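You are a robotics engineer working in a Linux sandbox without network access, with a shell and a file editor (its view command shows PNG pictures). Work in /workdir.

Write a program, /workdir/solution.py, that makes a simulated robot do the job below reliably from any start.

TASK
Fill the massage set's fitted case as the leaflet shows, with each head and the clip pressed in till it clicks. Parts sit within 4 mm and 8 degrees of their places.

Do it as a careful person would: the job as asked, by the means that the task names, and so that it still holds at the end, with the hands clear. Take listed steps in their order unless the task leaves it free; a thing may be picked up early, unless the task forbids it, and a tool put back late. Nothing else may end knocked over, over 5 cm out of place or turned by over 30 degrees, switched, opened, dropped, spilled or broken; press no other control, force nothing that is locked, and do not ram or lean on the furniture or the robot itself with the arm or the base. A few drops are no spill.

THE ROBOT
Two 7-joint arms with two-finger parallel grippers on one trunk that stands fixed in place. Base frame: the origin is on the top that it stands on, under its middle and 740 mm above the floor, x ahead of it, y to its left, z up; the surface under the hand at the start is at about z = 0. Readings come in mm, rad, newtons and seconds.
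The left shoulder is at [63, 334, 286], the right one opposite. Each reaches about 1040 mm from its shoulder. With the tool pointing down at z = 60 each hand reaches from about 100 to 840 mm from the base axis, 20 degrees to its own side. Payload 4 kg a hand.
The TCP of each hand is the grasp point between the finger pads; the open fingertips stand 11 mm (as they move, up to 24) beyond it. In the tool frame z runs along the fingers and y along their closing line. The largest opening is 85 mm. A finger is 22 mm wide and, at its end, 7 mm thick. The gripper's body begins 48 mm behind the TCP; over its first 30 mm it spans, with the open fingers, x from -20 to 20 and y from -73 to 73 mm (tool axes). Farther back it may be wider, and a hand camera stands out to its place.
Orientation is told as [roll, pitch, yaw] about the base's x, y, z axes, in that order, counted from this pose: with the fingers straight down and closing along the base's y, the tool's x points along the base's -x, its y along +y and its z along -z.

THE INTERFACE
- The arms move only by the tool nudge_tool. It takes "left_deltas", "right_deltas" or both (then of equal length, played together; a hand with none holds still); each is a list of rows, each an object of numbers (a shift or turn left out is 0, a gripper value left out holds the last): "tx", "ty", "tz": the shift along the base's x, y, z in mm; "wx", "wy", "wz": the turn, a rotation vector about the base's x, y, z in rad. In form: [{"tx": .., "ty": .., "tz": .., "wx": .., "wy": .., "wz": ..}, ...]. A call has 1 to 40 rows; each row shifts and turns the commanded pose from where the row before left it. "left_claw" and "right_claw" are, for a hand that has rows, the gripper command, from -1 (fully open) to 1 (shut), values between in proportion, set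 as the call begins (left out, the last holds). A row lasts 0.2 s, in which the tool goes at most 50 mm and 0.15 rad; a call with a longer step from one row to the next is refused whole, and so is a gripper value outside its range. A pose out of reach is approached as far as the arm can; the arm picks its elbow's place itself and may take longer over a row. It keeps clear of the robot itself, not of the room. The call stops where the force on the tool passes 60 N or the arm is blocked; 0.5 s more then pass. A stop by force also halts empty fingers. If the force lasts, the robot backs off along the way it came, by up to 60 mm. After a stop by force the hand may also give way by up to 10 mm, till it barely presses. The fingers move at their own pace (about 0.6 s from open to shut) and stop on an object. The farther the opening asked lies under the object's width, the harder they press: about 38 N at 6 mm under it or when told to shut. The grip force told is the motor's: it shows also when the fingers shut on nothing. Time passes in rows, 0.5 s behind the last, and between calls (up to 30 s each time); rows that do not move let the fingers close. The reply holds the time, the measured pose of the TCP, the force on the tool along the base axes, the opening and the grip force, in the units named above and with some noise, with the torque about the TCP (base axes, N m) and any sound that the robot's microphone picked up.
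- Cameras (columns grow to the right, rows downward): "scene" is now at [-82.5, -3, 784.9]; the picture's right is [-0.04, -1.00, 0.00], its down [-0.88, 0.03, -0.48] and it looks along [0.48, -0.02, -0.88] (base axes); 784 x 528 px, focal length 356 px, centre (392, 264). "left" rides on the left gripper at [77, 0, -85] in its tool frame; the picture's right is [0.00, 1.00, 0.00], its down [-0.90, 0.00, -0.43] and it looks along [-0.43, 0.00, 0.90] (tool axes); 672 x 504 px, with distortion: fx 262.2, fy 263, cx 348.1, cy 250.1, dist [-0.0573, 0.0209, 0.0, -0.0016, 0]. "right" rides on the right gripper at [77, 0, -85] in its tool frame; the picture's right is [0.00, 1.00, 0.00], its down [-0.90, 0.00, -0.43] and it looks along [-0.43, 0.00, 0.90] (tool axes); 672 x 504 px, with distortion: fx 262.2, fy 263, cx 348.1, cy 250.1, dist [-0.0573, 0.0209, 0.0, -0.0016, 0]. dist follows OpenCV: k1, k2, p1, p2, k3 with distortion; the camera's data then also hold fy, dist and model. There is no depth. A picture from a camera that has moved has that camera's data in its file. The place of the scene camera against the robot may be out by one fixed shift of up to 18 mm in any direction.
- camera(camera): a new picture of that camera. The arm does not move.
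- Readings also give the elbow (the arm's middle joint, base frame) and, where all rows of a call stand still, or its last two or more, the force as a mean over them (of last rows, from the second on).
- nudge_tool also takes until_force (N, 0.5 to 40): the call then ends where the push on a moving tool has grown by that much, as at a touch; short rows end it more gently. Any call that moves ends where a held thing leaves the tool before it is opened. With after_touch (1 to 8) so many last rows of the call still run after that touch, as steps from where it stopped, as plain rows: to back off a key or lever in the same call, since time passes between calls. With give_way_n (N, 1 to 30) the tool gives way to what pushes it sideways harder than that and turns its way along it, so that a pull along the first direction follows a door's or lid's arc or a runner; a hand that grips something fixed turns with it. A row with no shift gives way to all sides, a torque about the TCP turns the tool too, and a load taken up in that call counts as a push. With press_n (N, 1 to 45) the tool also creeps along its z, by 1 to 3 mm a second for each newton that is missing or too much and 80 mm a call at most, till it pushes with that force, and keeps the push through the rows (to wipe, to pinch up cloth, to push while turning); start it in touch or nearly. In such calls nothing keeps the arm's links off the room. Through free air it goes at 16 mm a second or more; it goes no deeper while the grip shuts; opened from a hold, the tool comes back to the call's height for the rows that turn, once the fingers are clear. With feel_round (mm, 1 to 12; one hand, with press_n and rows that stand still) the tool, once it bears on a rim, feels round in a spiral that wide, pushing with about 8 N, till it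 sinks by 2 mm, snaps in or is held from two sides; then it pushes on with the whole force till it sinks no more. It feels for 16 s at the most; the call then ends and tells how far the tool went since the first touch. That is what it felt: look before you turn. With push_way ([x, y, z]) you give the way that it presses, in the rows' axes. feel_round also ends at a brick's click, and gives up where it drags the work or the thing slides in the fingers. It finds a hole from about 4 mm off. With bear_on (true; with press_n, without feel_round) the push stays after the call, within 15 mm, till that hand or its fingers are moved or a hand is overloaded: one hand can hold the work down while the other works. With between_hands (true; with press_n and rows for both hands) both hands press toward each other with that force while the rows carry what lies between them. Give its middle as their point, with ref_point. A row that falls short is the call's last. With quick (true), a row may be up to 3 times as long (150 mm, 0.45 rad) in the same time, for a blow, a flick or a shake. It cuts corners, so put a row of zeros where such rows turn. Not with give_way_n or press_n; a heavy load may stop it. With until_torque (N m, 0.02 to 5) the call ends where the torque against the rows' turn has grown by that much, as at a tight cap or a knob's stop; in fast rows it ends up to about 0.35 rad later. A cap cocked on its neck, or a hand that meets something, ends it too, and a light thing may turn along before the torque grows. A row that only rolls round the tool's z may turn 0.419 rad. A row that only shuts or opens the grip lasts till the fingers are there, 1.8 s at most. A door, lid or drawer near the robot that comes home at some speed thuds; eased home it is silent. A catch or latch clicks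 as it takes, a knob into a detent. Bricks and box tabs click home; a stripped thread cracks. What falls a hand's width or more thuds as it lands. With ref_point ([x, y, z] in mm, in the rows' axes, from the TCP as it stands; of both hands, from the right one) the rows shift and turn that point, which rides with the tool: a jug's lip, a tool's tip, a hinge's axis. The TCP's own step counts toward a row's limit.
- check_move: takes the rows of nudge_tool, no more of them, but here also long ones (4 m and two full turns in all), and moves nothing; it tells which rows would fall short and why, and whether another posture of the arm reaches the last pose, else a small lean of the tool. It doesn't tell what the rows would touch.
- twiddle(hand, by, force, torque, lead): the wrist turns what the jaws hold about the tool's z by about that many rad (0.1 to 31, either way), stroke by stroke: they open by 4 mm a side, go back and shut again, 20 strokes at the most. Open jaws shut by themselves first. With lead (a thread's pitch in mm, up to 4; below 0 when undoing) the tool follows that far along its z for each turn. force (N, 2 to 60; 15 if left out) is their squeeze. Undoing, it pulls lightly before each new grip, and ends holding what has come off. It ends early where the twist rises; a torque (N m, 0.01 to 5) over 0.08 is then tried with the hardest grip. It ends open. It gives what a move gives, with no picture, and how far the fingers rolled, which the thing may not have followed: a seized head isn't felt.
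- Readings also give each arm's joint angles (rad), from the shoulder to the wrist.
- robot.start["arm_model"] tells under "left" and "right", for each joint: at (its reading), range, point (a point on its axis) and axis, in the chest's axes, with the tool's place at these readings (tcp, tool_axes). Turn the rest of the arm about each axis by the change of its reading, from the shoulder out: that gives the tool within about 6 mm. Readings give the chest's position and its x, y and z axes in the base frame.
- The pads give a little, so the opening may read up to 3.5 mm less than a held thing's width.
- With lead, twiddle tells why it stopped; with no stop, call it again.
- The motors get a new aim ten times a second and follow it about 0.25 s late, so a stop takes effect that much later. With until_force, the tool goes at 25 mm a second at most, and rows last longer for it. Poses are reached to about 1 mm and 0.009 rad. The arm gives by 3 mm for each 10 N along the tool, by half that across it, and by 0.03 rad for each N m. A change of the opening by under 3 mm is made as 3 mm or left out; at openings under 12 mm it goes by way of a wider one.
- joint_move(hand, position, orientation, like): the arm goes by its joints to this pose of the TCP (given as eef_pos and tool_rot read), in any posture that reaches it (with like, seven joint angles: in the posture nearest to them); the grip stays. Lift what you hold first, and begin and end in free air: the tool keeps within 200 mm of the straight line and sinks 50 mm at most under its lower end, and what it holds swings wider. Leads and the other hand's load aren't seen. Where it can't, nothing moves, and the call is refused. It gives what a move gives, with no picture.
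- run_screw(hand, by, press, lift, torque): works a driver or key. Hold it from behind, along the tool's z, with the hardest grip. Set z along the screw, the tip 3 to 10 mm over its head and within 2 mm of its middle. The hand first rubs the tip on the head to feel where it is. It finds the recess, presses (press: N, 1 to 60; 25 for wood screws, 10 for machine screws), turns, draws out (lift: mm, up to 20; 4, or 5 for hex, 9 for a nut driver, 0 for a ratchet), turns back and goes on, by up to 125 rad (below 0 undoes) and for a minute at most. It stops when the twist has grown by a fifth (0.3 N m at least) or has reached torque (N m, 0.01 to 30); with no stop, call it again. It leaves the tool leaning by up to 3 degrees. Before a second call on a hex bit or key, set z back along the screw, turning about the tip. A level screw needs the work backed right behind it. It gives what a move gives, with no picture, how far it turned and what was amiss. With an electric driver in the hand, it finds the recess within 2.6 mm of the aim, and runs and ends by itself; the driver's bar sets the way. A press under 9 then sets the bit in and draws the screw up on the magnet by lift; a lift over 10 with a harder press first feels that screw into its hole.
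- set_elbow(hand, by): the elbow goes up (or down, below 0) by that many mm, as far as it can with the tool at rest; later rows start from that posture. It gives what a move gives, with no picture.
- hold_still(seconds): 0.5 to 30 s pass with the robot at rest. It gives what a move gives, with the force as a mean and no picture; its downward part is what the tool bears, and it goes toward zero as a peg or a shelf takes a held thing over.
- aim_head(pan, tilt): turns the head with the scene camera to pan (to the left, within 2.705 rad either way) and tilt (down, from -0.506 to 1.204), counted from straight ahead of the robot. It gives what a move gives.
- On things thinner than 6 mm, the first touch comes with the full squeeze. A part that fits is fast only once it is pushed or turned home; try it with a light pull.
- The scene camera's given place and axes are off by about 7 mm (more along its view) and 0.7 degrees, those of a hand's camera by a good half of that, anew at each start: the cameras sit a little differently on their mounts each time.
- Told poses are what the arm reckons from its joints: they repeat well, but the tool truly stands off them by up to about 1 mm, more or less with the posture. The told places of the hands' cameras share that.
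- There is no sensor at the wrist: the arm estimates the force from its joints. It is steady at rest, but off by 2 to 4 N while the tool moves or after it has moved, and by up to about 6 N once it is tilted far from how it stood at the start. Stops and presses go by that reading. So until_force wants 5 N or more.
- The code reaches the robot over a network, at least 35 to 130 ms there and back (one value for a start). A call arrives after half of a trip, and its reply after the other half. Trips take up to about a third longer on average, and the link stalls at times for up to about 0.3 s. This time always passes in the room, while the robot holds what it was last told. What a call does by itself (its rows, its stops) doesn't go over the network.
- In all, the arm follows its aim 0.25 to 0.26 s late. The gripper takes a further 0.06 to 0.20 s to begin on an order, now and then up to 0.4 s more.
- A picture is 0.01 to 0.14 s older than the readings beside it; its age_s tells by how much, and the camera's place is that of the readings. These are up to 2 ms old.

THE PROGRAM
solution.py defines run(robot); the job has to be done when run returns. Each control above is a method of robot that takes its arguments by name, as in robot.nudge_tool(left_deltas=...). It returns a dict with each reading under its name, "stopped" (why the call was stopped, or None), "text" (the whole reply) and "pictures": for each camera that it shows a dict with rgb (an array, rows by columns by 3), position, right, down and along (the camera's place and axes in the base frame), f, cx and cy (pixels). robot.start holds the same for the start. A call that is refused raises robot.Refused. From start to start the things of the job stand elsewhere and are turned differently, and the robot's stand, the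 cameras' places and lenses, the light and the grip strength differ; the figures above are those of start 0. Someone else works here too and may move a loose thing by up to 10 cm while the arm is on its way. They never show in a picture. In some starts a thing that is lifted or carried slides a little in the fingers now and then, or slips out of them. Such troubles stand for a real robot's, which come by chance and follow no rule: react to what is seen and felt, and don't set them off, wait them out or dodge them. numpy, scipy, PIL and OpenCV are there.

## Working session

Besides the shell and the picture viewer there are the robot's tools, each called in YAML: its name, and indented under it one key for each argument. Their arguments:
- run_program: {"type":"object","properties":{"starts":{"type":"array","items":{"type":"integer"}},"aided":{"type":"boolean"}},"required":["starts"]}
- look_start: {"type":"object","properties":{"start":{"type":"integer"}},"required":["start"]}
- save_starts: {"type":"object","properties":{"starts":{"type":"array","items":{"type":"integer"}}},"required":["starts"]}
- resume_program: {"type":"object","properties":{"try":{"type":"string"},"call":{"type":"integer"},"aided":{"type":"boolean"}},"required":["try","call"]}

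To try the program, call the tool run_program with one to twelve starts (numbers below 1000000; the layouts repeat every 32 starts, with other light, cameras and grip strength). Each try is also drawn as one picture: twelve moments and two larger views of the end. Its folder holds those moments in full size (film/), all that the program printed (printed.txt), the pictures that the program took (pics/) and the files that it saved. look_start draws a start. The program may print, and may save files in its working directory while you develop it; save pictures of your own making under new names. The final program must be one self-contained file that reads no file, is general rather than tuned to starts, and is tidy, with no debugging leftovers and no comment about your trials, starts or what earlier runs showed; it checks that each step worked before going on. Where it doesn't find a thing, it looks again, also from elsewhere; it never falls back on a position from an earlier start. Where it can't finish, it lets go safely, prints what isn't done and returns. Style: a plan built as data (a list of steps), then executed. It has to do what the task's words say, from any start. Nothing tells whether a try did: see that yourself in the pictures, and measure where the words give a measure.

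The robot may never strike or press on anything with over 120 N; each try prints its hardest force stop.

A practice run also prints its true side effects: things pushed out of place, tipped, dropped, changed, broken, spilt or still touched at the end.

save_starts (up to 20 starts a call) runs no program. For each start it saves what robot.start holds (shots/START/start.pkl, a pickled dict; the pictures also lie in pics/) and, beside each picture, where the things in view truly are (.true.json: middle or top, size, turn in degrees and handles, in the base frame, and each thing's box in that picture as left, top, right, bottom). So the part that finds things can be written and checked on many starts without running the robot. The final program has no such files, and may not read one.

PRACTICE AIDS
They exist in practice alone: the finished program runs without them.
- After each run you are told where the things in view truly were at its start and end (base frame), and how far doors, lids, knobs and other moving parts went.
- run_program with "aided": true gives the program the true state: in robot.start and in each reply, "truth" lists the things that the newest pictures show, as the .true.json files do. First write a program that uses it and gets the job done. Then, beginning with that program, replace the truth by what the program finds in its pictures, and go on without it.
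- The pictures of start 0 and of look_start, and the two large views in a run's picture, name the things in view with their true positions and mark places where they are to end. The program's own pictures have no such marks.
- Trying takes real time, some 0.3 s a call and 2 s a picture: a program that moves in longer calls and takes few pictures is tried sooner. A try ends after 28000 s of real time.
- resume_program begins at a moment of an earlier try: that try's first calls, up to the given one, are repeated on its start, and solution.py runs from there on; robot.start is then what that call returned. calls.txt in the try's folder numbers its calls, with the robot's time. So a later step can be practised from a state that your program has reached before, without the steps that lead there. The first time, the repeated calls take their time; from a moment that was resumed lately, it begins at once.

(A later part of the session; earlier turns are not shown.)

```bash
cd /workdir && cat src/5_finding.py src/6_cell.py
```

```text
# ---------------------------------------------------------------------------- finding things

PITCH = 4
XS, YS = np.arange(-100, 860, PITCH), np.arange(-860, 900, PITCH)  # a grid over the table


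def lay_out(view, images, level, xs=XS, ys=YS):
    """The view's images as seen from straight above, on a grid at that level."""
    pixels = view.project(np.stack(np.meshgrid(xs, ys, [level], indexing="ij"), -1)[:, :, 0])
    return [sample(image, pixels) for image in images]


@lru_cache(None)
def case_pattern(yaw):
    """The case from above, on the grid: light foam within a dark rim and around dark pockets."""
    pattern, inside = np.zeros((2, 232, 232), np.float32)
    def draw(image, corners, value):
        fine = corners @ turn("z", yaw)[:2, :2].T * 2 / PITCH + 116.5
        cv2.fillPoly(image, [np.round(16 * fine[:, ::-1]).astype(np.int32)], value, shift=4)
    draw(inside, rectangle(0, 0, 382, 232), 1)
    draw(pattern, FOAM, 1)
    for pocket in POCKETS:
        draw(pattern, pocket, 0)
    pattern = inside * (pattern - smooth(pattern, 8) / np.maximum(smooth(inside, 8), 1e-3))
    return cv2.resize(pattern, (116, 116), interpolation=cv2.INTER_AREA)


def find_case(view, others=(), near=None):
    """The case's fit in the view: anywhere, or turned much like the pose `near` and close to it."""
    light, seen = lay_out(view, [np.log(view.grey + 0.05), view.clear(others)], FOAM_TOP)
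    light = seen * np.clip(light - smooth(light * seen, 4) / (smooth(seen, 4) + 1e-3), -0.25, 0.25)
    yaws, within = range(0, 360, 3), 1
    if near is not None:
        yaws = round(yaw_of(near) / 3) * 3 + np.arange(-3, 4, 3)
        within = np.hypot(XS[:, None] - near[0, 3], YS - near[1, 3]) < 50
    guesses = []
    for yaw in yaws:
        score = cv2.filter2D(light, -1, case_pattern(yaw % 360), borderType=cv2.BORDER_CONSTANT) * within
        i, j = np.unravel_index(score.argmax(), score.shape)
        guesses.append((score[i, j], XS[i], YS[j], yaw))
    _, x, y, yaw = max(guesses)
    return fit_case(shift(x, y) @ turn("z", yaw), [view], others, slack=SEEN_ASKEW)


def calibrate(case, views):
    """The case's pose, and how each camera truly sits against its told pose, from the case's edges."""
    cameras = sorted({view.camera for view in views})
    slack = [[30, 30, 0.05, 2e-4, 2e-4, 0.1]]
    slack += [[20 if camera == "scene" else 6] * 3 + [0.012] * 3 for camera in cameras]
    slack += [[0.6] * 3 + [0.0015] * 3] * len(views)
    stiffness = 1 / np.ravel(slack) ** 2
    moved = np.zeros((len(slack), 6))
    for _ in range(3):
        normal, pull = np.diag(stiffness), -stiffness * moved.ravel()
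        here = case @ twist(moved[0])
        for k, view in enumerate(views):
            blocks = [1 + cameras.index(view.camera), 1 + len(cameras) + k]
            view.eye = view.told @ twist(moved[blocks].sum(0))
            seen = fit_case(here, [view], slack=SEEN_ASKEW) if moved.any() else find_case(view, near=here)
            if seen.good():
                edges = case_edges(seen.pose, view, 2)
                slopes = np.zeros((len(edges.points), len(slack), 6))
                slopes[:, 0], slopes[:, blocks] = edges.slopes(here), -edges.slopes(view.eye)[:, None]
                offsets = edges.offsets + slopes[:, 0] @ untwist(inverse(here) @ seen.pose)
                slopes = slopes.reshape(len(offsets), -1)
                weighted = slopes.T * edges.weights(2) * 4
                normal, pull = normal + weighted @ slopes, pull + weighted @ offsets
        moved += np.linalg.solve(normal, pull).reshape(-1, 6)
    fixes = {camera: twist(moved[1 + k]) for k, camera in enumerate(cameras)}
    for view in views:
        view.eye = view.told @ fixes[view.camera]
    return levelled(case @ twist(moved[0])), fixes


def find_leaflets(views):
    """The poses of the leaflets that stand at the back of the table."""
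    feet = np.array(list(product(range(400, 660, 10), range(-1200, 520, 10), (-4, 0, 4))), float)
    turns = Rotation.from_euler("z", feet[:, 2], degrees=True).as_matrix().transpose(0, 2, 1)
    border, inward = (v[np.arange(len(v)) // 4 % 2 == 0] for v in LEAFLET_EDGES)
    inner, outer = ((border + s * inward) @ turns + (feet * (1, 1, 0))[:, None] for s in (7, -7))
    score = np.zeros(len(feet))
    for view in views:
        light = np.log(cv2.dilate(view.grey, np.ones((3, 3))) + 0.05)
        near, far = view.project(inner), view.project(outer)
        clear = view.clear()
        score += (np.clip(sample(light, near) - sample(light, far), -0.15, 0.15)
                  * sample(clear, near) * sample(clear, far)).sum(1)
    found = []
    for _ in range(2):
        x, y, yaw = feet[score.argmax()]
        T = shift(x, y) @ turn("z", yaw)
        found.append(fit(leaflet_edges, T, views, T, ON_A_SURFACE * (1, 1, 1, 1, 1, 0.2), (9, 7, 5, 3, 3)))
        score[np.abs(feet[:, 1] - y) < 430] = -np.inf
    return [leaflet.pose for k, leaflet in enumerate(found) if k == 0 or leaflet.good(0.4, 15)]


def find_walls(views, others):
    """The x of the back wall and the y of the left one, from the dark seams at their feet."""
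    depth, weight = np.zeros((2, 2, len(XS), len(YS)))
    for view in views:
        light, seen = lay_out(view, [np.log(view.grey + 0.05), view.clear(others)], 0)
        seen = cv2.erode(seen, np.ones((9, 9)))
        for axis in (0, 1):
            beside = np.minimum(np.roll(light, 4, axis), np.roll(light, -4, axis))
            depth[axis] += seen * np.clip(beside - light, -0.05, 0.15)
            weight[axis] += seen
    back = np.sum(depth[0], 1) / (np.sum(weight[0], 1) + 150)
    x = XS[np.argmax(back * (XS > 600))]
    rows = XS < x
    left = np.sum(depth[1][rows], 0) / (np.sum(weight[1][rows], 0) + 60)
    return x, YS[np.argmax(left * (YS > 400))]


def showing(points, colour):
    """The corners of that portion of a piece that shows its colour: white is bright only on top."""
    return points[points[:, 2] > points[:, 2].max() - 2] if colour == WHITE else points


def stencils(part, T, eye, spot, pitch, half):
    """For each of the part's colours, weights that are high on its image and low just around it.

    The image is the one cast from the eye onto a level grid, centred on the spot.
    """
    def draw(points, shade):
        cast = eye + (points - eye) * (spot[2] - eye[2]) / np.minimum(points[:, 2:] - eye[2], -1)
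        cells = np.round(16 * ((cast - spot)[:, 1::-1] / pitch + half)).astype(np.int32)
        cv2.fillConvexPoly(paint, cv2.convexHull(cells), shade, shift=4)

    paint = np.zeros((2 * half + 1,) * 2, np.uint8)
    solids = [(carry(T, solid), colour) for solid, colour in part.pieces]
    for points, colour in sorted(solids, key=lambda s: -np.linalg.norm(s[0].mean(0) - eye)):
        if colour not in part.colours or colour == WHITE:
            draw(points, 1)
        if colour in part.colours:
            draw(showing(points, colour), part.colours.index(colour) + 2)
    ring = (cv2.dilate(paint, np.ones((5, 5))) > 0) & (paint == 0)
    rim = cv2.erode(paint, np.ones((5, 5))) == 0
    inside = [(paint == k + 2) * (1 + 2 * rim) for k in range(len(part.colours))]
    return [(own / (own.sum() + 2) - ring / (ring.sum() + 1)).astype(np.float32) for own in inside]


class Search:
    """Looks for parts in a set of views, past the things that are known already."""

    def __init__(self, views, others):
        self.views, self.others = views, others
        self.clear = [view.clear(others) for view in views]

    def agreed(self, colour, level):
        """On the grid: which share of the views that see a cell show the colour there, and their number."""
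        shown, seen = np.sum([lay_out(view, [view.mask(colour) * clear, clear], level)
                              for view, clear in zip(self.views, self.clear)], 0)
        return shown / np.maximum(seen, 0.7), seen

    def find(self, part, rests, level=0.0, measure=None, where=lambda spot: True):
        """The part's likeliest pose, lying at that level in one of those ways, as (worth, pose or None)."""
        usual = part.resting((0, 0), 0, rests[0], level)
        solid, colour = part.pieces[0]
        share = self.agreed(colour, showing(carry(usual, solid), colour)[:, 2].mean())[0]
        share = smooth(share, part.size / 4 / PITCH) - 0.7 * smooth(share, part.size * 0.8 / PITCH)
        peaks = np.argwhere((share > 0.12) & (share == cv2.dilate(share, np.ones((11, 11)))))
        guesses, tried = [], []
        for i, j in sorted(peaks, key=lambda cell: -share[tuple(cell)]):
            spot = np.array([XS[i], YS[j], carry(usual, part.middle)[2]])
            if len(tried) < 12 and where(spot) and all(np.linalg.norm(spot - other) > 25 for other in tried):
                tried.append(spot)
                guesses += self.match(part, rests, spot, level)
        best = (0, None)
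        for score, T, views in sorted(guesses, key=lambda guess: -guess[0])[:5]:
            found = (measure or partial(fit_part, others=self.others))(part, T, views, reaches=FROM_AFAR)
            DEBUG.append((score, found))
            worth = min(score, 0.9) * found.share * found.count / (found.count + 80)
            if worth > max(best[0], 0.1) and found.good(0.4, 20):
                best = worth, found.pose
        return best

    def match(self, part, rests, spot, level):
        """The best (score, pose, views) for each way of resting near that spot."""
        pitch = part.size / 18
        half, reach = 30, 12
        ticks = pitch * np.arange(-half - reach, half + reach + 1)
        patches = []
        for view, clear in zip(self.views, self.clear):
            seen, *masks = lay_out(view, [clear, *map(view.mask, part.colours)], spot[2],
                                   spot[0] + ticks, spot[1] + ticks)
            ray = view.eye[:3, 3] - spot
            worth = seen[half:-half, half:-half].mean() ** 2 * min(view.focus[0] * ray[2] / (ray @ ray), 0.8)
            if worth > 0.04:
                patches.append((worth, view, [(mask - 0.5) * seen for mask in masks], seen))
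        patches = sorted(patches, key=lambda patch: -patch[0])[:4]
        best = []
        for rest in rests if patches else ():
            guesses = []
            for yaw in range(0, 360, 12):
                T = part.resting(spot, yaw, rest, level)
                score, total = 0, 0
                for worth, view, masks, seen in patches:
                    for mask, stencil in zip(masks, stencils(part, T, view.eye[:3, 3], spot, pitch, half)):
                        score += worth * cv2.matchTemplate(mask, stencil, cv2.TM_CCORR)
                        total += worth * (0.1 + 0.45 * np.sum(np.abs(stencil) * seen[reach:-reach, reach:-reach]))
                i, j = np.unravel_index(score.argmax(), score.shape)
                guesses.append((score[i, j] / total, shift((i - reach) * pitch, (j - reach) * pitch) @ T))
            best.append((*max(guesses, key=lambda guess: guess[0]), [patch[1] for patch in patches]))
        return best

    def clutter(self):
        """Boxes around whatever else the views agree to stand on the table."""
        boxes = []
        for level, top in ((12, 32), (40, 62), (65, 90)):
            share, seen = self.agreed(None, level)
            there = cv2.morphologyEx(np.uint8((share > 0.75) & (seen > 1.5)), cv2.MORPH_CLOSE, np.ones((5, 5)))
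            cells = np.argwhere(there)
            points = np.c_[XS[cells[:, 0]], YS[cells[:, 1]], np.full(len(cells), 12)]
            for b in (*self.others, *STAND):
                there[tuple(cells[b.distance(points) < 14].T)] = 0
            for outline in cv2.findContours(there, cv2.RETR_EXTERNAL, cv2.CHAIN_APPROX_SIMPLE)[0]:
                (i, j), sides, yaw = cv2.minAreaRect(np.ascontiguousarray(outline[:, 0, ::-1]))
                if min(sides) * PITCH > 8:
                    frame = shift(XS[0] + i * PITCH, YS[0] + j * PITCH, top / 2) @ turn("z", yaw)
                    boxes.append(Box(frame, np.r_[np.array(sides) * PITCH / 2 + 4, top / 2]))
        return boxes


def sight(view, points, others):
    """How well the view shows each point on the table, from 0 to 1."""
    rays = view.eye[:3, 3] - points
    sharpness = view.focus[0] * rays[:, 2] ** 2 / np.linalg.norm(rays, axis=1) ** 3
    return view.sees(points, others, grow=5) * np.minimum(sharpness / 0.5, 1)


DEBUG = []


# ---------------------------------------------------------------------------- moving about

TABLE = box((-300, 1200), (-1500, 1500), (-100, 0))
ROW_KEYS = ("tx", "ty", "tz", "wx", "wy", "wz")


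def rows_between(A, B, step):
    """Equal rows that take the tool from pose A to pose B, each `step` mm long at the most."""
    change = np.r_[B[:3, 3] - A[:3, 3], Rotation.from_matrix(B[:3, :3] @ A[:3, :3].T).as_rotvec()]
    count = int(max(np.linalg.norm(change[:3]) / step, np.linalg.norm(change[3:]) / 0.1)) + 1
    return [dict(zip(ROW_KEYS, (change / count).tolist()))] * count


def tucked(joints):
    """The posture with the same bearing and roll whose hand hangs high over the table."""
    return np.array([joints[0] + 0.7 * joints[2], 0.15, 0, 1.55, 0, 1.44, joints[6]])


class Cell:
    """The robot in its room: what is known to stand where, and moves that keep clear of it."""

    def __init__(self, robot):
        self.robot = robot
        self.arms = {side: Arm(side, robot.start) for side in ("left", "right")}
        self.fixes = {camera: np.eye(4) for camera in ("scene", *self.arms)}
        self.latest = {}  # the newest view of each camera
        self.case, self.poses = None, {}
        self.walls, self.leaflets = [], []
        self.clicked = False
        self.failed = []  # strokes that went wrong
        self.clutter = [box((-300, 1200), (-1500, 1500), (0, 90))]  # till the table has been looked over

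    def other(self, arm):
        return self.arms["right" if arm.side == "left" else "left"]

    def parts(self, but=None):
        return [b.moved(T) for name, T in self.poses.items() if name != but for b in PARTS[name].boxes]

    def darks(self, but=None):
        """The dark things, before which a dark outline does not show."""
        return [b.moved(self.case) for b in CASE_DARKS] + [
            b.moved(T) for name, T in self.poses.items() if name != but and DARK in PARTS[name].colours
            for b in PARTS[name].boxes]

    def place_of(self, name):
        return self.case @ PARTS[name].place

    def over_case(self, point):
        return (np.abs(carry(inverse(self.case), point)) < CASE_BOX.half)[:2].all()

    def scenery(self):
        return self.walls + self.leaflets + [CASE_BOX.moved(self.case)]

    def solids(self, but=None):
        return [TABLE, *STAND, *self.scenery(), *self.clutter, *self.parts(but)]

    def call(self, control, **arguments):
        try:
            reply = getattr(self.robot, control)(**arguments)
        except self.robot.Refused as refusal:
            raise Trouble(f"{control} was refused: {refusal}") from refusal
        if "left_eef_pos" in reply:
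            for arm in self.arms.values():
                arm.read(reply)
        self.clicked |= any(sound in str(reply.get("heard")) for sound in ("snap", "click"))
        return reply

    def view(self, camera, picture):
        blockers = STAND + [b for arm in self.arms.values() for b in arm.boxes(arm.joints, arm.gap)]
        self.latest[camera] = View(picture, camera, self.fixes[camera], blockers)
        return self.latest[camera]

    def look(self, camera):
        return self.view(camera, self.call("camera", camera=camera)["pictures"][camera])

    def foresee(self, arm, tool):
        """The view that the arm's camera would have with the tool at that pose."""
        view = copy.copy(self.latest[arm.side])
        view.eye = tool @ arm.mount @ self.fixes[arm.side]
        view.blockers = STAND + [b.moved(tool) for b in hand_boxes(round(arm.gap))]
        return view

    def nudge(self, arm, rows, opening=None, **options):
        if opening is not None:
            options[f"{arm.side}_claw"] = float(np.clip(1 - 2 * opening / OPEN, -1, 1))
        return self.call("nudge_tool", **{f"{arm.side}_deltas": rows}, **options)

    def set_fingers(self, arm, opening):
        """Opens or shuts the fingers and waits till they are there."""
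        return self.nudge(arm, [{}] * 5, opening)

    def slide(self, arm, target, step=30, opening=None):
        """Moves the tool straight to the target through free air."""
        for _ in range(2):
            reply = self.nudge(arm, rows_between(arm.aim, target, step), opening)
            distance, angle = apart(arm.tool, target)
            arm.aim = target if distance < 1.5 and angle < 1 and not reply["stopped"] else arm.tool
            if reply["stopped"]:
                raise Trouble(f"the {arm.side} hand was stopped: {reply['stopped']}")
            if arm.aim is target:
                return
        if distance > 3 or angle > 2:
            raise Trouble(f"the {arm.side} hand fell short by {distance:.0f} mm and {angle:.0f} degrees")

    def feel(self, arm, target, force=8, step=5):
        """Moves the tool straight towards the target till it touches something; tells whether it did."""
        way = unit(target[:3, 3] - arm.aim[:3, 3])
        touched = bool(self.nudge(arm, rows_between(arm.aim, target, step), until_force=force)["stopped"])
        arm.aim = pose(touched * ((arm.tool - target)[:3, 3] @ way) * way) @ target
        return touched

    def room(self, arm, joints, solids):
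        """How far the whole arm with its load stays from the solids, for each row of joint angles."""
        return np.minimum(arm.room(joints, solids) - 5, hand_room(arm.forward(joints)[0], arm.gap, solids, arm.load))

    def path(self, arm, goal, solids):
        """Postures that lead to the goal, by straight moves of the joints that keep clear; or None."""
        ends = np.array([arm.joints, goal])
        least = self.room(arm, ends, solids) - 2
        stops = [*ends, *map(tucked, ends), tucked(ends.mean(0))]
        for joints, tool in zip(ends, arm.forward(ends)[0]):
            for way in (shift(z=90), shift(-60, 0, 180)):
                raised, there = arm.solve(way @ tool, joints[None])
                stops += list(raised[there])
        scatter = np.random.default_rng(len(stops)).uniform(-1, 1, (14, 7)) * (0.8, 0.4, 0.5, 0.4, 0.5, 0.4, 1)
        stops = np.vstack([stops, tucked(ends.mean(0)) + scatter])
        usable = np.r_[True, True, (arm.leeway(stops[2:]) > 0.1) & (self.room(arm, stops[2:], solids) > 20)]
        stops = stops[usable]

        def free(a, b):
            joints = np.linspace(a, b, int((np.abs(b - a) @ (24, 24, 16, 16, 12, 12, 5))) + 3)
            line = arm.forward(joints)[0][:, :3, 3]
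            way = unit(line[-1] - line[0])
            if (np.linalg.norm(np.cross(line - line[0], way), axis=1).max() > 170
                    or line[:, 2].min() < min(line[0, 2], line[-1, 2]) - 35):
                return False
            away = np.linalg.norm(line[:, None] - arm.forward(ends)[0][:, :3, 3], axis=2)
            return (self.room(arm, joints, solids) >= np.minimum((least + 0.08 * away).min(1), 18)).all()

        queue, settled = [(0.0, [0])], set()
        while queue:
            cost, trail = heapq.heappop(queue)
            if trail[-1] in settled or (len(trail) > 1 and not free(*stops[trail[-2:]])):
                continue
            if trail[-1] == 1:
                return stops[trail[1:]]
            settled.add(trail[-1])
            for k in set(range(len(stops))) - settled:
                heapq.heappush(queue, (cost + 1 + np.abs(stops[k] - stops[trail[-1]]).max(), trail + [k]))
        return None

    def follow(self, arm, postures, splits=2):
        """Moves the joints straight from posture to posture; a move that is refused is tried in halves."""
        for joints, tool in zip(postures, arm.forward(postures)[0]):
            try:
                reply = self.call("joint_move", hand=arm.side, position=tool[:3, 3].tolist(), like=joints.tolist(),
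                                  orientation=Rotation.from_matrix((tool @ DOWN)[:3, :3]).as_euler("xyz").tolist())
            except Trouble:
                if not splits:
                    raise
                self.follow(arm, np.linspace(arm.joints, joints, 3)[1:], splits - 1)
                continue
            arm.aim = arm.tool if reply["stopped"] else tool
            if reply["stopped"] or apart(arm.tool, tool)[0] > 10:
                raise Trouble(f"the {arm.side} arm did not get through: {reply['stopped']}")

    def park(self, arm, keep_free):
        """Takes the arm to a high place, away from the boxes."""
        solids = self.solids() + self.other(arm).boxes()
        places = np.array([tucked(arm.joints)] * 60)
        places[:, [0, 1, 6]] = list(product(-arm.sign * np.array([-0.3, 0, 0.3, 0.6, 1.0]), (0.15, -0.2),
                                            (arm.joints[6], -2.4, -1.2, 0, 1.2, 2.4)))
        places[:, 5] -= places[:, 1] - 0.15
        room = self.room(arm, places, keep_free)
        costs = np.abs(places - arm.joints) @ (1, 1, 0, 0, 0, 0, 1) + (40 - room) / 4
        for k in np.argsort(costs):
            if room[k] > 5 and self.room(arm, places[k:k + 1], solids)[0] > 20:
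                postures = self.path(arm, places[k], solids)
                if postures is not None:
                    return self.follow(arm, postures)
        raise Trouble(f"the {arm.side} arm can't get out of the way")

    def travel(self, arm, goal, beyond=(), meeting=False):
        """Takes the arm to a posture. The other arm first makes way for it and for the postures beyond."""
        other, solids = self.other(arm), self.solids()
        ends = np.array([goal, *beyond])
        postures = None
        if meeting or self.room(arm, ends, other.boxes()).min() > 25:
            postures = self.path(arm, goal, solids + other.boxes())
        if postures is None and not meeting:
            alone = self.path(arm, goal, solids)
            if alone is not None:
                trail = np.vstack([arm.joints, alone, ends])
                trail = np.vstack([np.linspace(a, b, 4) for a, b in zip(trail, trail[1:])])
                self.park(other, [b for joints in trail for b in arm.boxes(joints, arm.gap, arm.load)])
                postures = self.path(arm, goal, solids + other.boxes())
        if postures is None:
            raise Trouble(f"there is no free way for the {arm.side} arm")
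        self.follow(arm, postures)

    def easiest(self, arm, tool, solids, room=15):
        """The most convenient posture for that pose of the tool as (cost, joints), or None."""
        postures = arm.postures(tool)
        if not len(postures):
            return None
        free = arm.room(postures, solids)
        costs = (0.3 * np.abs(postures - arm.joints).max(1) + 0.8 * np.abs(postures[:, 2]) + (40 - free) / 15
                 + 4 * np.maximum(0.3 - arm.leeway(postures), 0) + 4 * np.maximum(0.4 - np.abs(postures[:, 5]), 0))
        k = np.argmin(costs + 100 * (free < room))
        return (costs[k], postures[k]) if free[k] >= room else None

    def vantages(self, arm, tools):
        """Those of the tool's poses that the arm can safely take, each as (cost, joints, tool)."""
        solids = self.solids()
        for tool in tools:
            if hand_room([tool], arm.gap, solids, arm.load)[0] > 30:
                found = self.easiest(arm, tool, solids, 25)
                if found:
                    yield (*found, tool)

    # ------------------------------------------------------------------------ getting to know the room

    def find_case_anew(self, views):
        """Finds the case in the views, or else with the head turned."""
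        for k, pan in enumerate([None] * len(views) + [0, 0.4, -0.4]):
            if pan is not None:
                self.call("aim_head", pan=pan, tilt=1.1)
            view = views[k] if pan is None else self.look("scene")
            found = find_case(view, self.parts() if self.poses else ())
            if found.good(0.6, 120):
                return levelled(found.pose), view
        raise Trouble("the case is not in sight")

    def take_bearings(self, views, margin):
        """Calibrates the cameras on the case, then finds the leaflets and the walls."""
        self.case, fixes = calibrate(self.case, views)
        self.fixes.update(fixes)
        self.leaflets = [Box(b.frame, b.half, margin) for b in map(LEAFLET_BOX.moved, find_leaflets(views))]
        back, left = find_walls(views, self.leaflets + [CASE_BOX.moved(self.case)])
        self.walls = [box((back - margin - 3, back + 900), (-1500, 1500), (0, 1500)),
                      box((-500, 1500), (left - margin - 3, left + 900), (0, 1500))]

    def circle(self, arm, middle, heights, most):
        """Views of a place from up to four sides, from those heights in turn."""
        homeward = unit((arm.points[1] - middle) * (1, 1, 0))
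        views, sides = [], [0, 1, 2, 3]
        while sides and len(views) < most:
            options = []
            for side, aside in product(sides, (0, 80, -80, 160, 240)):
                spot = middle + homeward * aside + (0, 0, heights[side % len(heights)])
                for cost, joints, _ in self.vantages(arm, [pose(spot) @ turn("z", 90 * side) @ DOWN]):
                    options.append((cost + abs(aside) / 50, side, joints))
            if not options:
                break
            _, side, joints = min(options, key=lambda option: option[0])
            sides.remove(side)
            with suppress(Trouble):
                self.travel(arm, joints)
                views.append(self.look(arm.side))
        return views

    def look_over(self, views, points, wanted, most):
        """Further views, each from where it adds most, till the points have been seen well enough."""
        others = self.leaflets + self.walls
        lack = wanted - sum(sight(view, points, others) for view in views) * np.ones(len(points))
        tools = [shift(x, y, 260) @ turn("z", yaw) @ turn("y", -lean) @ DOWN for x, y, yaw, lean in
                 product(range(140, 620, 110), range(-660, 700, 120), range(0, 360, 90), (0, 20))]
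        tools = [T for T in tools if np.linalg.norm(points - T[:3, 3], axis=1).min() < 400]
        options = [(arm, joints, sight(self.foresee(arm, tool), points, others)) for arm in self.arms.values()
                   for _, joints, tool in self.vantages(arm, [T for T in tools if T[1, 3] * arm.sign > -100])]
        more = []
        while options and len(more) < most:
            gains = [np.minimum(shown, np.maximum(lack, 0)) @ np.maximum(lack, 0)
                     / (6 + np.abs(joints - arm.joints).max()) for arm, joints, shown in options]
            if max(gains) < 0.001 * len(points):
                break
            arm, joints, _ = options.pop(int(np.argmax(gains)))
            with suppress(Trouble):
                self.travel(arm, joints)
                more.append(self.look(arm.side))
                lack -= sight(more[-1], points, others)
        return more

    def table_points(self):
        """Points all over the free table, as far as the hands reach."""
        points = np.array(list(product(range(30, 760, 30), range(-680, 800, 30), [15])), float)
        return points[clearance(points[:, None], 0, self.scenery() + STAND) > 15]

    def survey(self):
        views = [self.view(camera, picture) for camera, picture in self.robot.start["pictures"].items()]
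        self.case, view = self.find_case_anew(sorted(views, key=lambda view: view.camera != "scene"))
        views += [view] * (view not in views)
        self.take_bearings(views, margin=12)
        for arm in self.arms.values():
            views += self.circle(arm, self.case[:3, 3], (170, 240), most=4)
        self.take_bearings(views, margin=2)
        views += self.look_over(views, self.table_points(), wanted=2, most=8)
        views.append(self.look("scene"))
        self.take_bearings(views, margin=0)
        return views
```

```bash
cd /workdir && cat src/7_ways.py
```

```text
# ---------------------------------------------------------------------------- ways to take and to put

UP = np.array([0.0, 0, 1])
DETOUR = 12  # the cost of laying a part down on its way
LAST_DROP = 6  # how far a held part may have to fall where the fingertips come down first
MISSES_PER_HOLD = 3  # after so many the part is laid down and taken anew


@dataclass
class Stroke:
    """A straight move of an arm from a free pose to one where it takes or leaves a load."""
    arm: Arm
    load: Load
    start: np.ndarray
    end: np.ndarray
    postures: np.ndarray  # at the start and at the end
    opening: float
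    cost: float


def lowest(tool, gap):
    return carry(tool, hand_skin(round(gap)))[:, 2].min()


def hold(grip, T, way, flip=1, pitch=0, roll=0):
    """The tool's pose for a grip on a part at T, with the fingers pointing about that way."""
    across = flip * T[:3, :3] @ grip.across
    way = unit(way - (way @ across) * across)
    frame = pose(carry(T, grip.at), np.column_stack([np.cross(across, way), across, way]))
    return frame @ turn("x", roll) @ turn("y", pitch) @ shift(z=grip.depth - tip_reach(grip.width))


def holds(name, T, level):
    """The ways to hold a part that lies at T, as (awkwardness, tool, load), the plainest first."""
    part, found = PARTS[name], []
    on_end = abs(T[2, 2]) > 0.9
    grips = part.side_grips if T[2, 2] < 0.9 and part.side_grips else part.top_grips
    for P, grip in product(part.alike(T) if on_end else [T], grips):
        if abs(P[2, :3] @ grip.across) > 0.45:
            continue
        flips = (1,) if on_end and part.turns != 1 else (1, -1)
        for flip, pitch, roll in product(flips, range(-45, 46, 15), range(-30, 31, 15) if grip.rolls else [0]):
            tool = hold(grip, P, -UP, flip, pitch, roll)
            back = max(level + 2 - min(lowest(tool, grip.width), lowest(tool, grip.width + 14)), 0) / -tool[2, 2]
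            if back < grip.depth - 1.5:
                tool = tool @ shift(z=-back)
                awkwardness = grip.cost + abs(pitch) / 10 + abs(roll) / 6
                found.append((awkwardness, tool, Load(name, inverse(tool) @ P, grip.width)))
    return sorted(found, key=lambda option: option[0])


def second_holds(load):
    """The holds from above that the other hand can take on a held part, as (cost, its tool, its load).

    The other tool's pose is given in the frame of the first one.
    """
    part, found = PARTS[load.name], []
    giver = hand_boxes(round(load.width + 10))
    for P, grip in product(part.alike(load.pose), part.top_grips):
        tool = hold(grip, P, -P[:3, 2])
        room = hand_room([tool @ shift(z=-back) for back in (0, 20, 40)], grip.width + 14, giver).min()
        if room > 2 and 50 < angle_between(tool[:3, 2], UP) < 150:
            crossed = grip.cost + 2 * abs(tool[1, 1])
            found.append((max(8 - room, 0) / 2 + crossed, tool, Load(load.name, inverse(tool) @ P, grip.width)))
    return sorted(found, key=lambda option: option[0])


class Planner(Cell):
    """Works out how a part gets from where it lies into its place."""

    def stroke(self, arm, end, load, backs, solids, spares=(20, 13, 8)):
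        """A clear stroke to the pose `end`, from the first of the offsets `backs` that allows one."""
        spares = [spare for spare in spares if load.width + spare <= OPEN]
        for back, spare in product(backs, spares):
            tools = [pose(share * back) @ end for share in (0, 0.12, 0.25, 0.5, 0.75, 1)]
            room = hand_room(tools, load.width + spare, solids).min()
            if room < (5 if spare > spares[-1] else 2):
                continue
            found = self.easiest(arm, end, solids + [TABLE], 8)
            if found is None:
                return None
            joints, there = arm.solve(tools[-1], found[1][None])
            if there[0] and arm.leeway(joints[0]) > 0.06 and arm.room(joints, solids)[0] > 8:
                cost = found[0] + max(12 - room, 0) / 4 + (spares[0] - spare) / 10
                cost += 4 * max(0.3 - arm.leeway(joints[0]), 0) + (back is not backs[0])
                return Stroke(arm, load, tools[-1], end, np.array([joints[0], found[1]]), load.width + spare, cost)
        return None

    def beside(self, name, level):
        """The solids that a hand has to keep clear of over a surface at that level."""
        return [*STAND, *self.walls, *self.leaflets, *self.clutter, *self.parts(but=name),
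                *([] if level else [CASE_BOX.moved(self.case)])]

    def way_down(self, arm, load, T, level):
        """The stroke that takes or leaves the load at pose T, on a surface at that level; or None."""
        end = T @ inverse(load.pose)
        short = max(level + 1 - lowest(end, load.width), 0)
        if short > (LAST_DROP if load is arm.load else 0) or end[2, 2] > -0.55:
            return None
        end, up = shift(z=short) @ end, unit(UP - end[2, 1] * end[:3, 1])
        return self.stroke(arm, end, load, [100 * up, -100 * end[:3, 2], 60 * up], self.beside(load.name, level))

    def way_in(self, arm, load):
        """The stroke that puts the load in its place; or None."""
        if len(load.misses) >= MISSES_PER_HOLD:
            return None
        strokes = []
        for T in PARTS[load.name].alike(self.place_of(load.name)):
            end = T @ inverse(load.pose)
            if (lowest(end, load.width) > FOAM_TOP - (LAST_DROP if load is arm.load else 2.5) and end[2, 2] < -0.8
                    and not any(within(end, missed, 12, 10) for missed in load.misses)):
                strokes.append(self.stroke(arm, end, load, [95 * UP], self.beside(load.name, FOAM_TOP), (12, 8)))
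        return self.cheapest(strokes)

    def onward(self, arm, load):
        """The cost of getting a held part into its place without laying it down; inf if it can't be done."""
        stroke = self.way_in(arm, load)
        if stroke:
            return stroke.cost
        for cost, _, second in second_holds(load)[:1]:
            stroke = self.way_in(self.other(arm), second)
            if stroke:
                return cost + stroke.cost
        return np.inf

    def way_to_take(self, name, T, most=np.inf):
        """The best stroke for taking the part from T, of a cost below `most`; or None.

        One that needs the part laid down again on the way counts as costly.
        """
        level = FOAM_TOP * self.over_case(carry(T, PARTS[name].middle))
        own = [b.moved(T) for b in PARTS[name].boxes]
        best = None
        for awkwardness, tool, load in holds(name, T, level):
            if awkwardness >= most:
                break
            if hand_room([tool], min(load.width + 20, OPEN), own)[0] < 1:
                continue
            for arm in self.arms.values():
                stroke = self.way_down(arm, load, tool @ load.pose, level)
                if stroke and awkwardness + stroke.cost < most and not self.has_failed(stroke):
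                    stroke.cost += awkwardness + min(self.onward(arm, load), DETOUR)
                    if stroke.cost < most:
                        best, most = stroke, stroke.cost
        return best

    def way_to_touch(self, name, spot):
        """The stroke that sets shut fingers on that spot of a part that is in its place; or None."""
        T, solids = self.place_of(name), self.beside(name, FOAM_TOP)
        ends = [hold(Grip(spot, (0, 1, 0), 0, 0), T, -UP, flip) for flip in (1, -1)]
        strokes = [self.stroke(arm, end, Load(name, inverse(end) @ T, 0), [50 * UP], solids, (0,))
                   for arm, end in product(self.arms.values(), ends)]
        return self.cheapest(strokes)

    def cheapest(self, strokes):
        strokes = [stroke for stroke in strokes if stroke and not self.has_failed(stroke)]
        return min(strokes, key=lambda stroke: stroke.cost, default=None)

    def has_failed(self, stroke):
        return any(other.arm is stroke.arm and within(other.end, stroke.end, 12, 10) for other in self.failed)

    def way_across(self, giver, load):
        """The strokes of both arms for passing the load to the other hand in the air; or None."""
        taker, solids = self.other(giver), self.solids(but=load.name)
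        best, most = None, np.inf
        for cost, tool, second in second_holds(load)[:4]:
            if not self.way_in(taker, second):
                continue
            middle = carry(load.pose, PARTS[load.name].middle)
            down, over = unit(UP + tool[:3, 2]), unit(UP - tool[:3, 2]) * taker.sign
            meeting = pose(middle, np.column_stack([np.cross(over, -down), over, -down]))
            for x, y, z, yaw in product((370, 310, 430), (0, 90, -90), (160, 220), (0, 25, -25)):
                detour = cost + abs(x - 370) / 100 + abs(y) / 150 + (z - 160) / 50 + abs(yaw) / 40
                end = shift(x, y, z) @ turn("z", yaw) @ inverse(meeting)
                if detour + 0.5 >= most or hand_room([end], load.width + 22, solids, load)[0] < 25:
                    continue
                giving = self.stroke(giver, end, load, [-55 * end[:3, 2]], solids, (22,))
                taking = giving and self.stroke(taker, end @ tool, second, [-60 * (end @ tool)[:3, 2]], solids, (14,))
                if (taking and detour + giving.cost + taking.cost < most and not self.has_failed(taking)
                        and taker.room(taking.postures, giver.boxes(giving.postures[1], load.width)).min() > 15):
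                    best, most = (giving, taking), detour + giving.cost + taking.cost
        return best

    def way_to_set_down(self, arm, load, useful=True):
        """The stroke that lays the load on a free spot; if `useful`, one from which it gets on directly."""
        part, solids = PARTS[load.name], self.beside(load.name, 0)
        spots = np.array(list(product(range(120, 620, 25), range(-560, 600, 25), [20])), float)
        room = clearance(spots[:, None], part.size - 10, solids)
        costs = np.hypot(spots[:, 0] - 300, spots[:, 1]) / 150 + (40 - room) / 8 + 100 * (room < 15)
        for _ in range(25):
            spot = spots[costs.argmin()]
            if costs.min() > 100:
                break
            costs[np.linalg.norm(spots - spot, axis=1) < 60] = np.inf
            options = []
            for rest, yaw in product(part.rests, range(0, 360, 30)):
                T = part.resting(spot, yaw, rest)
                stroke = self.way_down(arm, load, T, 0)
                if stroke and clearance(carry(T, part.skin), 0, solids) > 15 and not self.has_failed(stroke):
                    options.append((stroke, T))
            for stroke, T in sorted(options, key=lambda option: option[0].cost)[:5]:
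                if not useful or self.way_to_take(load.name, T, most=DETOUR):
                    return stroke
        return None

    def way_straight_down(self, arm):
        """The stroke that lowers the load onto whatever lies under it."""
        end = shift(z=-carry(arm.tool @ arm.load.pose, PARTS[arm.load.name].cloud)[:, 2].min()) @ arm.tool
        return Stroke(arm, arm.load, arm.tool, end, np.array([arm.joints] * 2), min(arm.load.width + 15, OPEN), 0)
```

```bash
cd /workdir && cat src/8_job.py
```

```text
# ---------------------------------------------------------------------------- the job

# How far a thing may be off, in mm along and in degrees about the axes.
IN_THE_HAND = np.array([1.5, 1, 1, 2, 3, 2])  # a held part, in the tool's axes
SLIPPED = np.array([8, 1.5, 8, 5, 25, 5])
SEEN_CLOSE = np.array([5, 5, 0.7, 0.15, 0.15, 2])  # the case, as one camera sees it
FALLEN = np.array([20, 20, 6, 10, 10, 20])  # a part that may lean on something
TOUCH, TAMP, PRESSES = 10, 18, (24, 30, 36)  # N
GIVE, SPLAY = 1.1, 0.24  # the most that the arm gives way upward (mm for each N), and the share of it outward
SEATED, ENTERED = 2.5, 9  # the heights over its seat up to which a part counts as right down, and as past the rim
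TOLERANCE = 4
MOVES_PER_STEP = 30


class Job(Planner):
    def __init__(self, robot):
        super().__init__(robot)
        self.done = []
        self.lost = {}  # where each missing part was last
        self.stood_high = []  # a part's name for each time that it was not right down
        self.way_out = {}  # for a hand that is down among things, the free pose from which it went in

    # ------------------------------------------------------------------------ seeing

    def take_stock(self):
        views = self.survey()
        search = Search(views, self.scenery())
        for name in sorted(PARTS, key=lambda name: -PARTS[name].size):
            worth, T = search.find(PARTS[name], PARTS[name].rests[:1])
            if worth:
                self.poses[name] = T
                if DARK in PARTS[name].colours:
                    search = Search(views, self.scenery() + self.parts())
        self.clutter = Search(views, self.scenery() + self.parts()).clutter()

    def lose(self, name, why):
        self.lost[name] = carry(self.poses.pop(name), PARTS[name].middle)
        raise Trouble(f"the {name} {why}")

    def search_for(self, name, views):
        """The part's likeliest pose on the table, on the foam or in a pocket, as (worth, pose or None)."""
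        part, case = PARTS[name], [CASE_BOX.moved(self.case)]
        known, darks = self.walls + self.leaflets + self.parts(), self.darks()
        measure = partial(fit_part, others=known + case, darks=darks, slack=FALLEN)
        above = Search(views, known + darks * (DARK in part.colours))
        found = [above.find(part, part.rests, level, measure, self.over_case) for level in (FOAM_TOP, FLOOR + 4)]
        found.append(Search(views, known + case).find(part, part.rests, 0, measure))
        return max(found, key=lambda option: option[0])

    def find_again(self, name):
        """Looks for a missing part where it was and then all over, till it has been seen from close by."""
        part, spot, circled = PARTS[name], self.lost.get(name), []
        self.call("hold_still", seconds=1.5)
        views = [self.look(camera) for camera in self.fixes]
        for k in range(6):
            if spot is None:
                views += self.look_over(views, self.table_points(), wanted=2 + k, most=5)
            else:
                close = []
                for arm in sorted(self.arms.values(), key=lambda arm: np.linalg.norm(arm.points[1] - spot)):
                    close += self.circle(arm, spot * (1, 1, 0), (170,), most=3 - len(close))
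                views += close
                circled.append(spot)
            views.append(self.look("scene"))
            worth, T = self.search_for(name, views)
            spot = carry(T, part.middle) if worth else None
            if worth and any(np.hypot(*(spot - other)[:2]) < 90 for other in circled):
                if worth > 0.35 - 0.06 * k:  # the longer nothing better turns up, the less it takes
                    self.poses[name] = T
                    self.clutter = [b for b in self.clutter if np.hypot(*(b.frame[:2, 3] - spot[:2])) > part.size]
                    return
                spot = None
        raise DeadEnd(f"the {name} is not in sight")

    def refit(self, stroke, share):
        """Measures where the part lies, with the camera of the hand that is about to take it."""
        name = stroke.load.name
        if within(self.poses[name], self.place_of(name), 9, 1):  # its pocket holds it
            return self.poses[name]
        found = fit_part(PARTS[name], self.poses[name], [self.look(stroke.arm.side)], self.parts(but=name),
                         self.darks(but=name), reaches=(9, 7, 5, 3, 2, 2))
        if not found.good(share, 15):
            self.failed.append(stroke)
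            self.lose(name, "is not where it was")
        self.poses[name] = found.pose
        return found.pose

    def case_in(self, view, arm):
        """The case's pose as this view shows it. If it has been moved, all in it has moved along."""
        others = self.parts() + (arm.load.boxes(arm.tool) if arm.load else [])
        found = fit_case(self.case, [view], others, slack=SEEN_CLOSE)
        if found.total < 15:
            return self.case
        if found.share > 0.55 and apart(found.pose, self.case)[0] < 4:
            return found.pose
        self.withdraw(arm)
        before, self.case = self.case, self.find_case_anew([self.look("scene"), self.look(arm.side)])[0]
        for name, T in self.poses.items():
            if within(T, before @ PARTS[name].place, 9, 1):
                self.poses[name] = self.case @ inverse(before) @ T
        raise Trouble("the case is not where it was")

    def check_grip(self, arm):
        load = arm.load
        if load and arm.gap < load.width / 2:
            self.poses[load.name], arm.load = arm.tool @ load.pose, None
            place = self.place_of(load.name)
            if PARTS[load.name].tops and np.hypot(*(self.poses[load.name] - place)[:2, 3]) < 8:
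                self.poses[load.name] = place
                raise Trouble(f"the {load.name} slipped out over its pocket")
            self.lose(load.name, "slipped out of the fingers")

    def check_load(self, arm, views):
        """Makes sure that the load is still held, and measures in the views how it sits in the hand."""
        self.check_grip(arm)
        T, frame = arm.tool @ arm.load.pose, arm.tool @ shift(z=10)
        measure = partial(fit_part, PARTS[arm.load.name], views=views, darks=self.darks(), frame=frame)
        best, refined = measure(T, reaches=()), measure(T, slack=IN_THE_HAND)
        if len(views) > 1 or refined.share > best.share + 0.05:
            best = refined
        if not best.good(0.55, 15):
            guesses = [frame @ shift(z=z) @ turn("y", pitch) @ inverse(frame) @ T
                       for pitch, z in product(range(-45, 46, 15), (0, 6))]
            slipped = max((measure(guess, reaches=(14, 10, 7, 5, 3, 2, 2), slack=SLIPPED) for guess in guesses),
                          key=lambda found: found.share * found.count - sum(apart(found.pose, T)) / 2)
            if slipped.share > best.share + 0.12 and slipped.count > best.count:
                best = slipped
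        arm.load.pose = inverse(arm.tool) @ best.pose

    def check_seat(self, name):
        """Feels with a fingertip whether a part that has been laid in is right down in its pocket."""
        for spot in PARTS[name].tops:
            if stroke := self.way_to_touch(name, spot):
                self.go_to_start(stroke)
                self.set_out(stroke, stroke.end)
                if not self.feel(stroke.arm, shift(z=-15) @ stroke.end):
                    self.lose(name, "is not in its pocket")
                if stroke.arm.tool[2, 3] - stroke.end[2, 3] > SEATED:
                    self.press(stroke.arm, TAMP, sink=8)
                high = stroke.arm.tool[2, 3] - stroke.end[2, 3]
                self.withdraw(stroke.arm)
                if high > (SEATED if self.stood_high.count(name) < 2 else TOLERANCE):
                    self.stood_high.append(name)
                    self.poses[name] = shift(z=high * 0.6) @ self.poses[name]
                    raise Trouble(f"the {name} stands {high:.0f} mm too high")
                if high < -SEATED:
                    self.lose(name, "is not in its pocket")
        self.done.append(name)

    # ------------------------------------------------------------------------ handling

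    def go_to_start(self, stroke):
        if not stroke.arm.load and abs(stroke.arm.gap - stroke.opening) > 3:
            self.set_fingers(stroke.arm, stroke.opening)
        with self.relying_on(stroke):
            self.travel(stroke.arm, stroke.postures[0], stroke.postures[1:])

    @contextmanager
    def relying_on(self, stroke):
        """Where the arms don't get to the stroke, another one is chosen next."""
        try:
            yield
        except Trouble:
            if not any(arm.load and arm.gap < arm.load.width / 2 for arm in self.arms.values()):
                self.failed.append(stroke)
            raise

    def give_up_on(self, stroke, why):
        self.failed.append(stroke)
        raise Trouble(f"the {stroke.arm.side} hand {why} the {stroke.load.name}")

    def set_out(self, stroke, end):
        """Makes sure that the stroke's end is in reach, and notes the way back from it."""
        rows = rows_between(stroke.arm.aim, end, 25)
        if "fall short" in self.call("check_move", **{f"{stroke.arm.side}_deltas": rows})["text"]:
            self.give_up_on(stroke, "falls short with")
        self.way_out[stroke.arm.side] = stroke.start[:3, 3] - stroke.end[:3, 3] + end[:3, 3]

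    def withdraw(self, arm):
        """Takes the hand back to the free place from which it went in."""
        if arm.side in self.way_out:
            way = self.way_out[arm.side] - arm.aim[:3, 3]
            self.slide(arm, pose(way / 4) @ arm.aim, step=8)
            self.slide(arm, pose(way * 3 / 4) @ arm.aim)
            del self.way_out[arm.side]

    def grip(self, stroke, end):
        """Shuts the fingers, with the tool about at `end`; that centres the part between them."""
        arm, load = stroke.arm, copy.copy(stroke.load)
        self.set_fingers(arm, 0)
        if not load.width - 5 < arm.gap < load.width + 3:
            self.set_fingers(arm, stroke.opening)
            self.give_up_on(stroke, "got no proper grip on")
        load.pose = pose(carry(inverse(arm.tool), end[:3, 3]) * (1, 0, 1)) @ load.pose
        arm.load = load

    def let_go(self, stroke, T):
        """Opens the fingers and leaves the load at pose T."""
        self.set_fingers(stroke.arm, stroke.opening)
        self.poses[stroke.load.name], stroke.arm.load = T, None

    def pick(self, stroke):
        arm, name, planned = stroke.arm, stroke.load.name, self.poses[stroke.load.name]
        self.go_to_start(stroke)
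        end = self.refit(stroke, 0.55) @ inverse(planned) @ stroke.end
        if not within(end, stroke.end, 5, 6):
            return
        end[2, 3] = stroke.end[2, 3]
        self.set_out(stroke, end)
        self.feel(arm, end)
        if not within(self.refit(stroke, 0.35) @ inverse(planned) @ stroke.end, end, 9, 8):
            raise Trouble(f"the {name} has moved")
        if not within(arm.tool, end, 3, 3):
            self.give_up_on(stroke, "met something on its way to")
        self.grip(stroke, end)
        del self.poses[name]
        self.withdraw(arm)

    def hand_over(self, giving, taking):
        giver, taker = giving.arm, taking.arm
        offset = inverse(giving.end @ giver.load.pose) @ taking.end
        if abs(taker.gap - taking.opening) > 3:
            self.set_fingers(taker, taking.opening)
        with self.relying_on(taking):
            self.travel(giver, giving.postures[1])
            self.travel(taker, taking.postures[0], meeting=True)
        self.check_load(giver, [self.look(taker.side), self.look(giver.side)])
        end = giver.tool @ giver.load.pose @ offset
        if not within(end, taking.end, 8, 8):
            return
        self.set_out(taking, end)
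        self.slide(taker, end @ shift(z=-40))
        self.feel(taker, end)
        self.check_grip(giver)
        if not within(taker.tool, end, 3, 3):
            self.give_up_on(taking, "met something on its way to")
        self.grip(taking, end)
        del self.way_out[taker.side]
        self.set_fingers(giver, giving.opening)
        giver.load, self.way_out[giver.side] = None, giving.start[:3, 3]
        self.withdraw(giver)
        self.check_load(taker, [self.look(taker.side), self.look(giver.side)])

    def set_down(self, stroke):
        arm, T = stroke.arm, stroke.end @ stroke.load.pose
        self.go_to_start(stroke)
        self.check_load(arm, [self.look(arm.side)])
        end = T @ inverse(arm.load.pose)
        if not within(end, stroke.end, 8, 8):
            return
        self.set_out(stroke, end)
        self.feel(arm, shift(z=-8) @ end)
        self.check_grip(arm)
        self.let_go(stroke, shift(z=-carry(T, PARTS[arm.load.name].cloud)[:, 2].min()) @ T)
        self.withdraw(arm)

    def miss(self, stroke, why):
        """Notes that the load, as it is held now, did not go in by that stroke."""
        self.check_grip(stroke.arm)
        stroke.arm.load.misses += (stroke.end,)
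        raise Trouble(f"the {stroke.load.name} {why}")

    def line_up(self, stroke, place):
        """Brings the load just over its place, steering by the hand's camera; tells whether it got there."""
        arm, above = stroke.arm, shift(z=FOAM_TOP + 4 - FLOOR)
        view = self.look(arm.side)
        self.check_load(arm, [view])
        end = self.case_in(view, arm) @ place @ inverse(arm.load.pose)
        if not within(end, stroke.end, 8, 8):
            return False
        self.set_out(stroke, end)
        self.slide(arm, shift(z=85) @ end)
        if self.feel(arm, above @ end):
            self.miss(stroke, "met something on its way in")
        for _ in range(3):
            wanted = above @ self.case_in(self.look(arm.side), arm) @ place @ inverse(arm.load.pose)
            close = within(wanted @ arm.load.pose, arm.tool @ arm.load.pose, 1, 1)
            self.slide(arm, wanted @ inverse(arm.tool) @ arm.aim)
            if close:
                break
        return True

    def height(self, arm):
        """How much farther the load can be lowered into its pocket."""
        self.check_grip(arm)
        return min((arm.tool @ arm.load.pose)[2, 3] - FLOOR, lowest(arm.tool, arm.gap) - FOAM_TOP)

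    def lower_in(self, stroke, snug):
        """Lowers the load into its pocket; where it stops too high, the hand feels round for the opening."""
        arm = stroke.arm
        allowed = ENTERED if snug else 0 if stroke.load.name in self.stood_high else SEATED
        self.feel(arm, shift(z=-self.height(arm) - 12) @ arm.aim, force=TOUCH, step=3)
        if self.height(arm) > allowed and not self.clicked:
            start = arm.aim
            self.nudge(arm, [{}] * 2, press_n=TOUCH, feel_round=4, push_way=[0, 0, -1])
            arm.aim, way = arm.tool, (arm.tool - start)[:3, 3]
            if snug and self.height(arm) < ENTERED and np.hypot(*way[:2]) > 2.5:  # it would lean in its hole
                self.feel(arm, pose(np.r_[1.5 * unit(way[:2]), way[2]]) @ start)
        if self.height(arm) > ENTERED and not self.clicked:
            self.miss(stroke, "stays on the rim")

    def press(self, arm, force, sink):
        """Pushes straight down on something that may sink by that much, and eases off again."""
        start, inward = arm.aim, unit((arm.points[1] - arm.aim[:3, 3]) * (1, 1, 0))
        self.feel(arm, pose(force * GIVE * (SPLAY * inward - UP) - sink * UP) @ start, force=force, step=2)
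        eased = shift(z=arm.tool[2, 3] - start[2, 3]) @ start
        self.nudge(arm, rows_between(arm.aim, eased, 8))
        arm.aim = eased

    def press_home(self, stroke):
        """Presses ever harder till the load clicks, lifting it a little between the tries."""
        arm = stroke.arm
        for force in PRESSES:
            self.press(arm, force, sink=max(self.height(arm), 2))
            if self.clicked:
                return
            self.feel(arm, shift(z=3) @ arm.aim)
        self.miss(stroke, "does not click")

    def put_in(self, action, stroke):
        name, place = stroke.load.name, inverse(self.case) @ stroke.end @ stroke.load.pose
        self.go_to_start(stroke)
        if not self.line_up(stroke, place):
            return
        self.clicked = False
        self.lower_in(stroke, snug=action == "press")
        if action == "press":
            self.press_home(stroke)
        self.let_go(stroke, self.place_of(name))
        if self.clicked and action == "press":
            self.done.append(name)
        self.withdraw(stroke.arm)

    # ------------------------------------------------------------------------ the steps

    def advance(self, action, name):
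        """Takes the part one move nearer to its place."""
        for arm in self.arms.values():
            self.withdraw(arm)
            self.check_grip(arm)
        arm = next((arm for arm in self.arms.values() if arm.load), None)
        if arm is None and name not in self.poses:
            self.find_again(name)
        elif arm is None and action == "lay" and within(self.poses[name], self.place_of(name), 1, 1):
            self.check_seat(name)
        elif arm is None and (stroke := self.way_to_take(name, self.poses[name])):
            self.pick(stroke)
        elif arm and (stroke := self.way_in(arm, arm.load)):
            self.put_in(action, stroke)
        elif arm and (strokes := self.way_across(arm, arm.load)):
            self.hand_over(*strokes)
        elif arm and (stroke := self.way_to_set_down(arm, arm.load)):
            self.set_down(stroke)
        elif self.failed:
            self.failed.clear()
        else:
            raise DeadEnd(f"there is no way on for the {name}")

    def carry_out(self, action, name):
        self.failed.clear()
        for _ in range(MOVES_PER_STEP):
            try:
                self.advance(action, name)
            except Trouble as trouble:
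                print(f"{name}: {trouble}")
            if name in self.done:
                return
        raise DeadEnd(f"the {name} did not go in")

    def stand_down(self):
        """Lays down whatever is still held and takes the hands clear."""
        for arm, _ in product(self.arms.values(), range(4)):
            try:
                self.withdraw(arm)
                self.check_grip(arm)
                if arm.load:
                    self.set_down(self.way_to_set_down(arm, arm.load, useful=False) or self.way_straight_down(arm))
            except Trouble as trouble:
                print(trouble)


def run(robot):
    job = Job(robot)
    try:
        job.take_stock()
        for action, name in PLAN:
            job.carry_out(action, name)
    except (Trouble, DeadEnd) as reason:
        print(f"Stopping: {reason}.")
    job.stand_down()
    missing = [name for _, name in PLAN if name not in job.done]
    print(f"Not in the case: {', '.join(missing)}." if missing else "The case is filled.")
```

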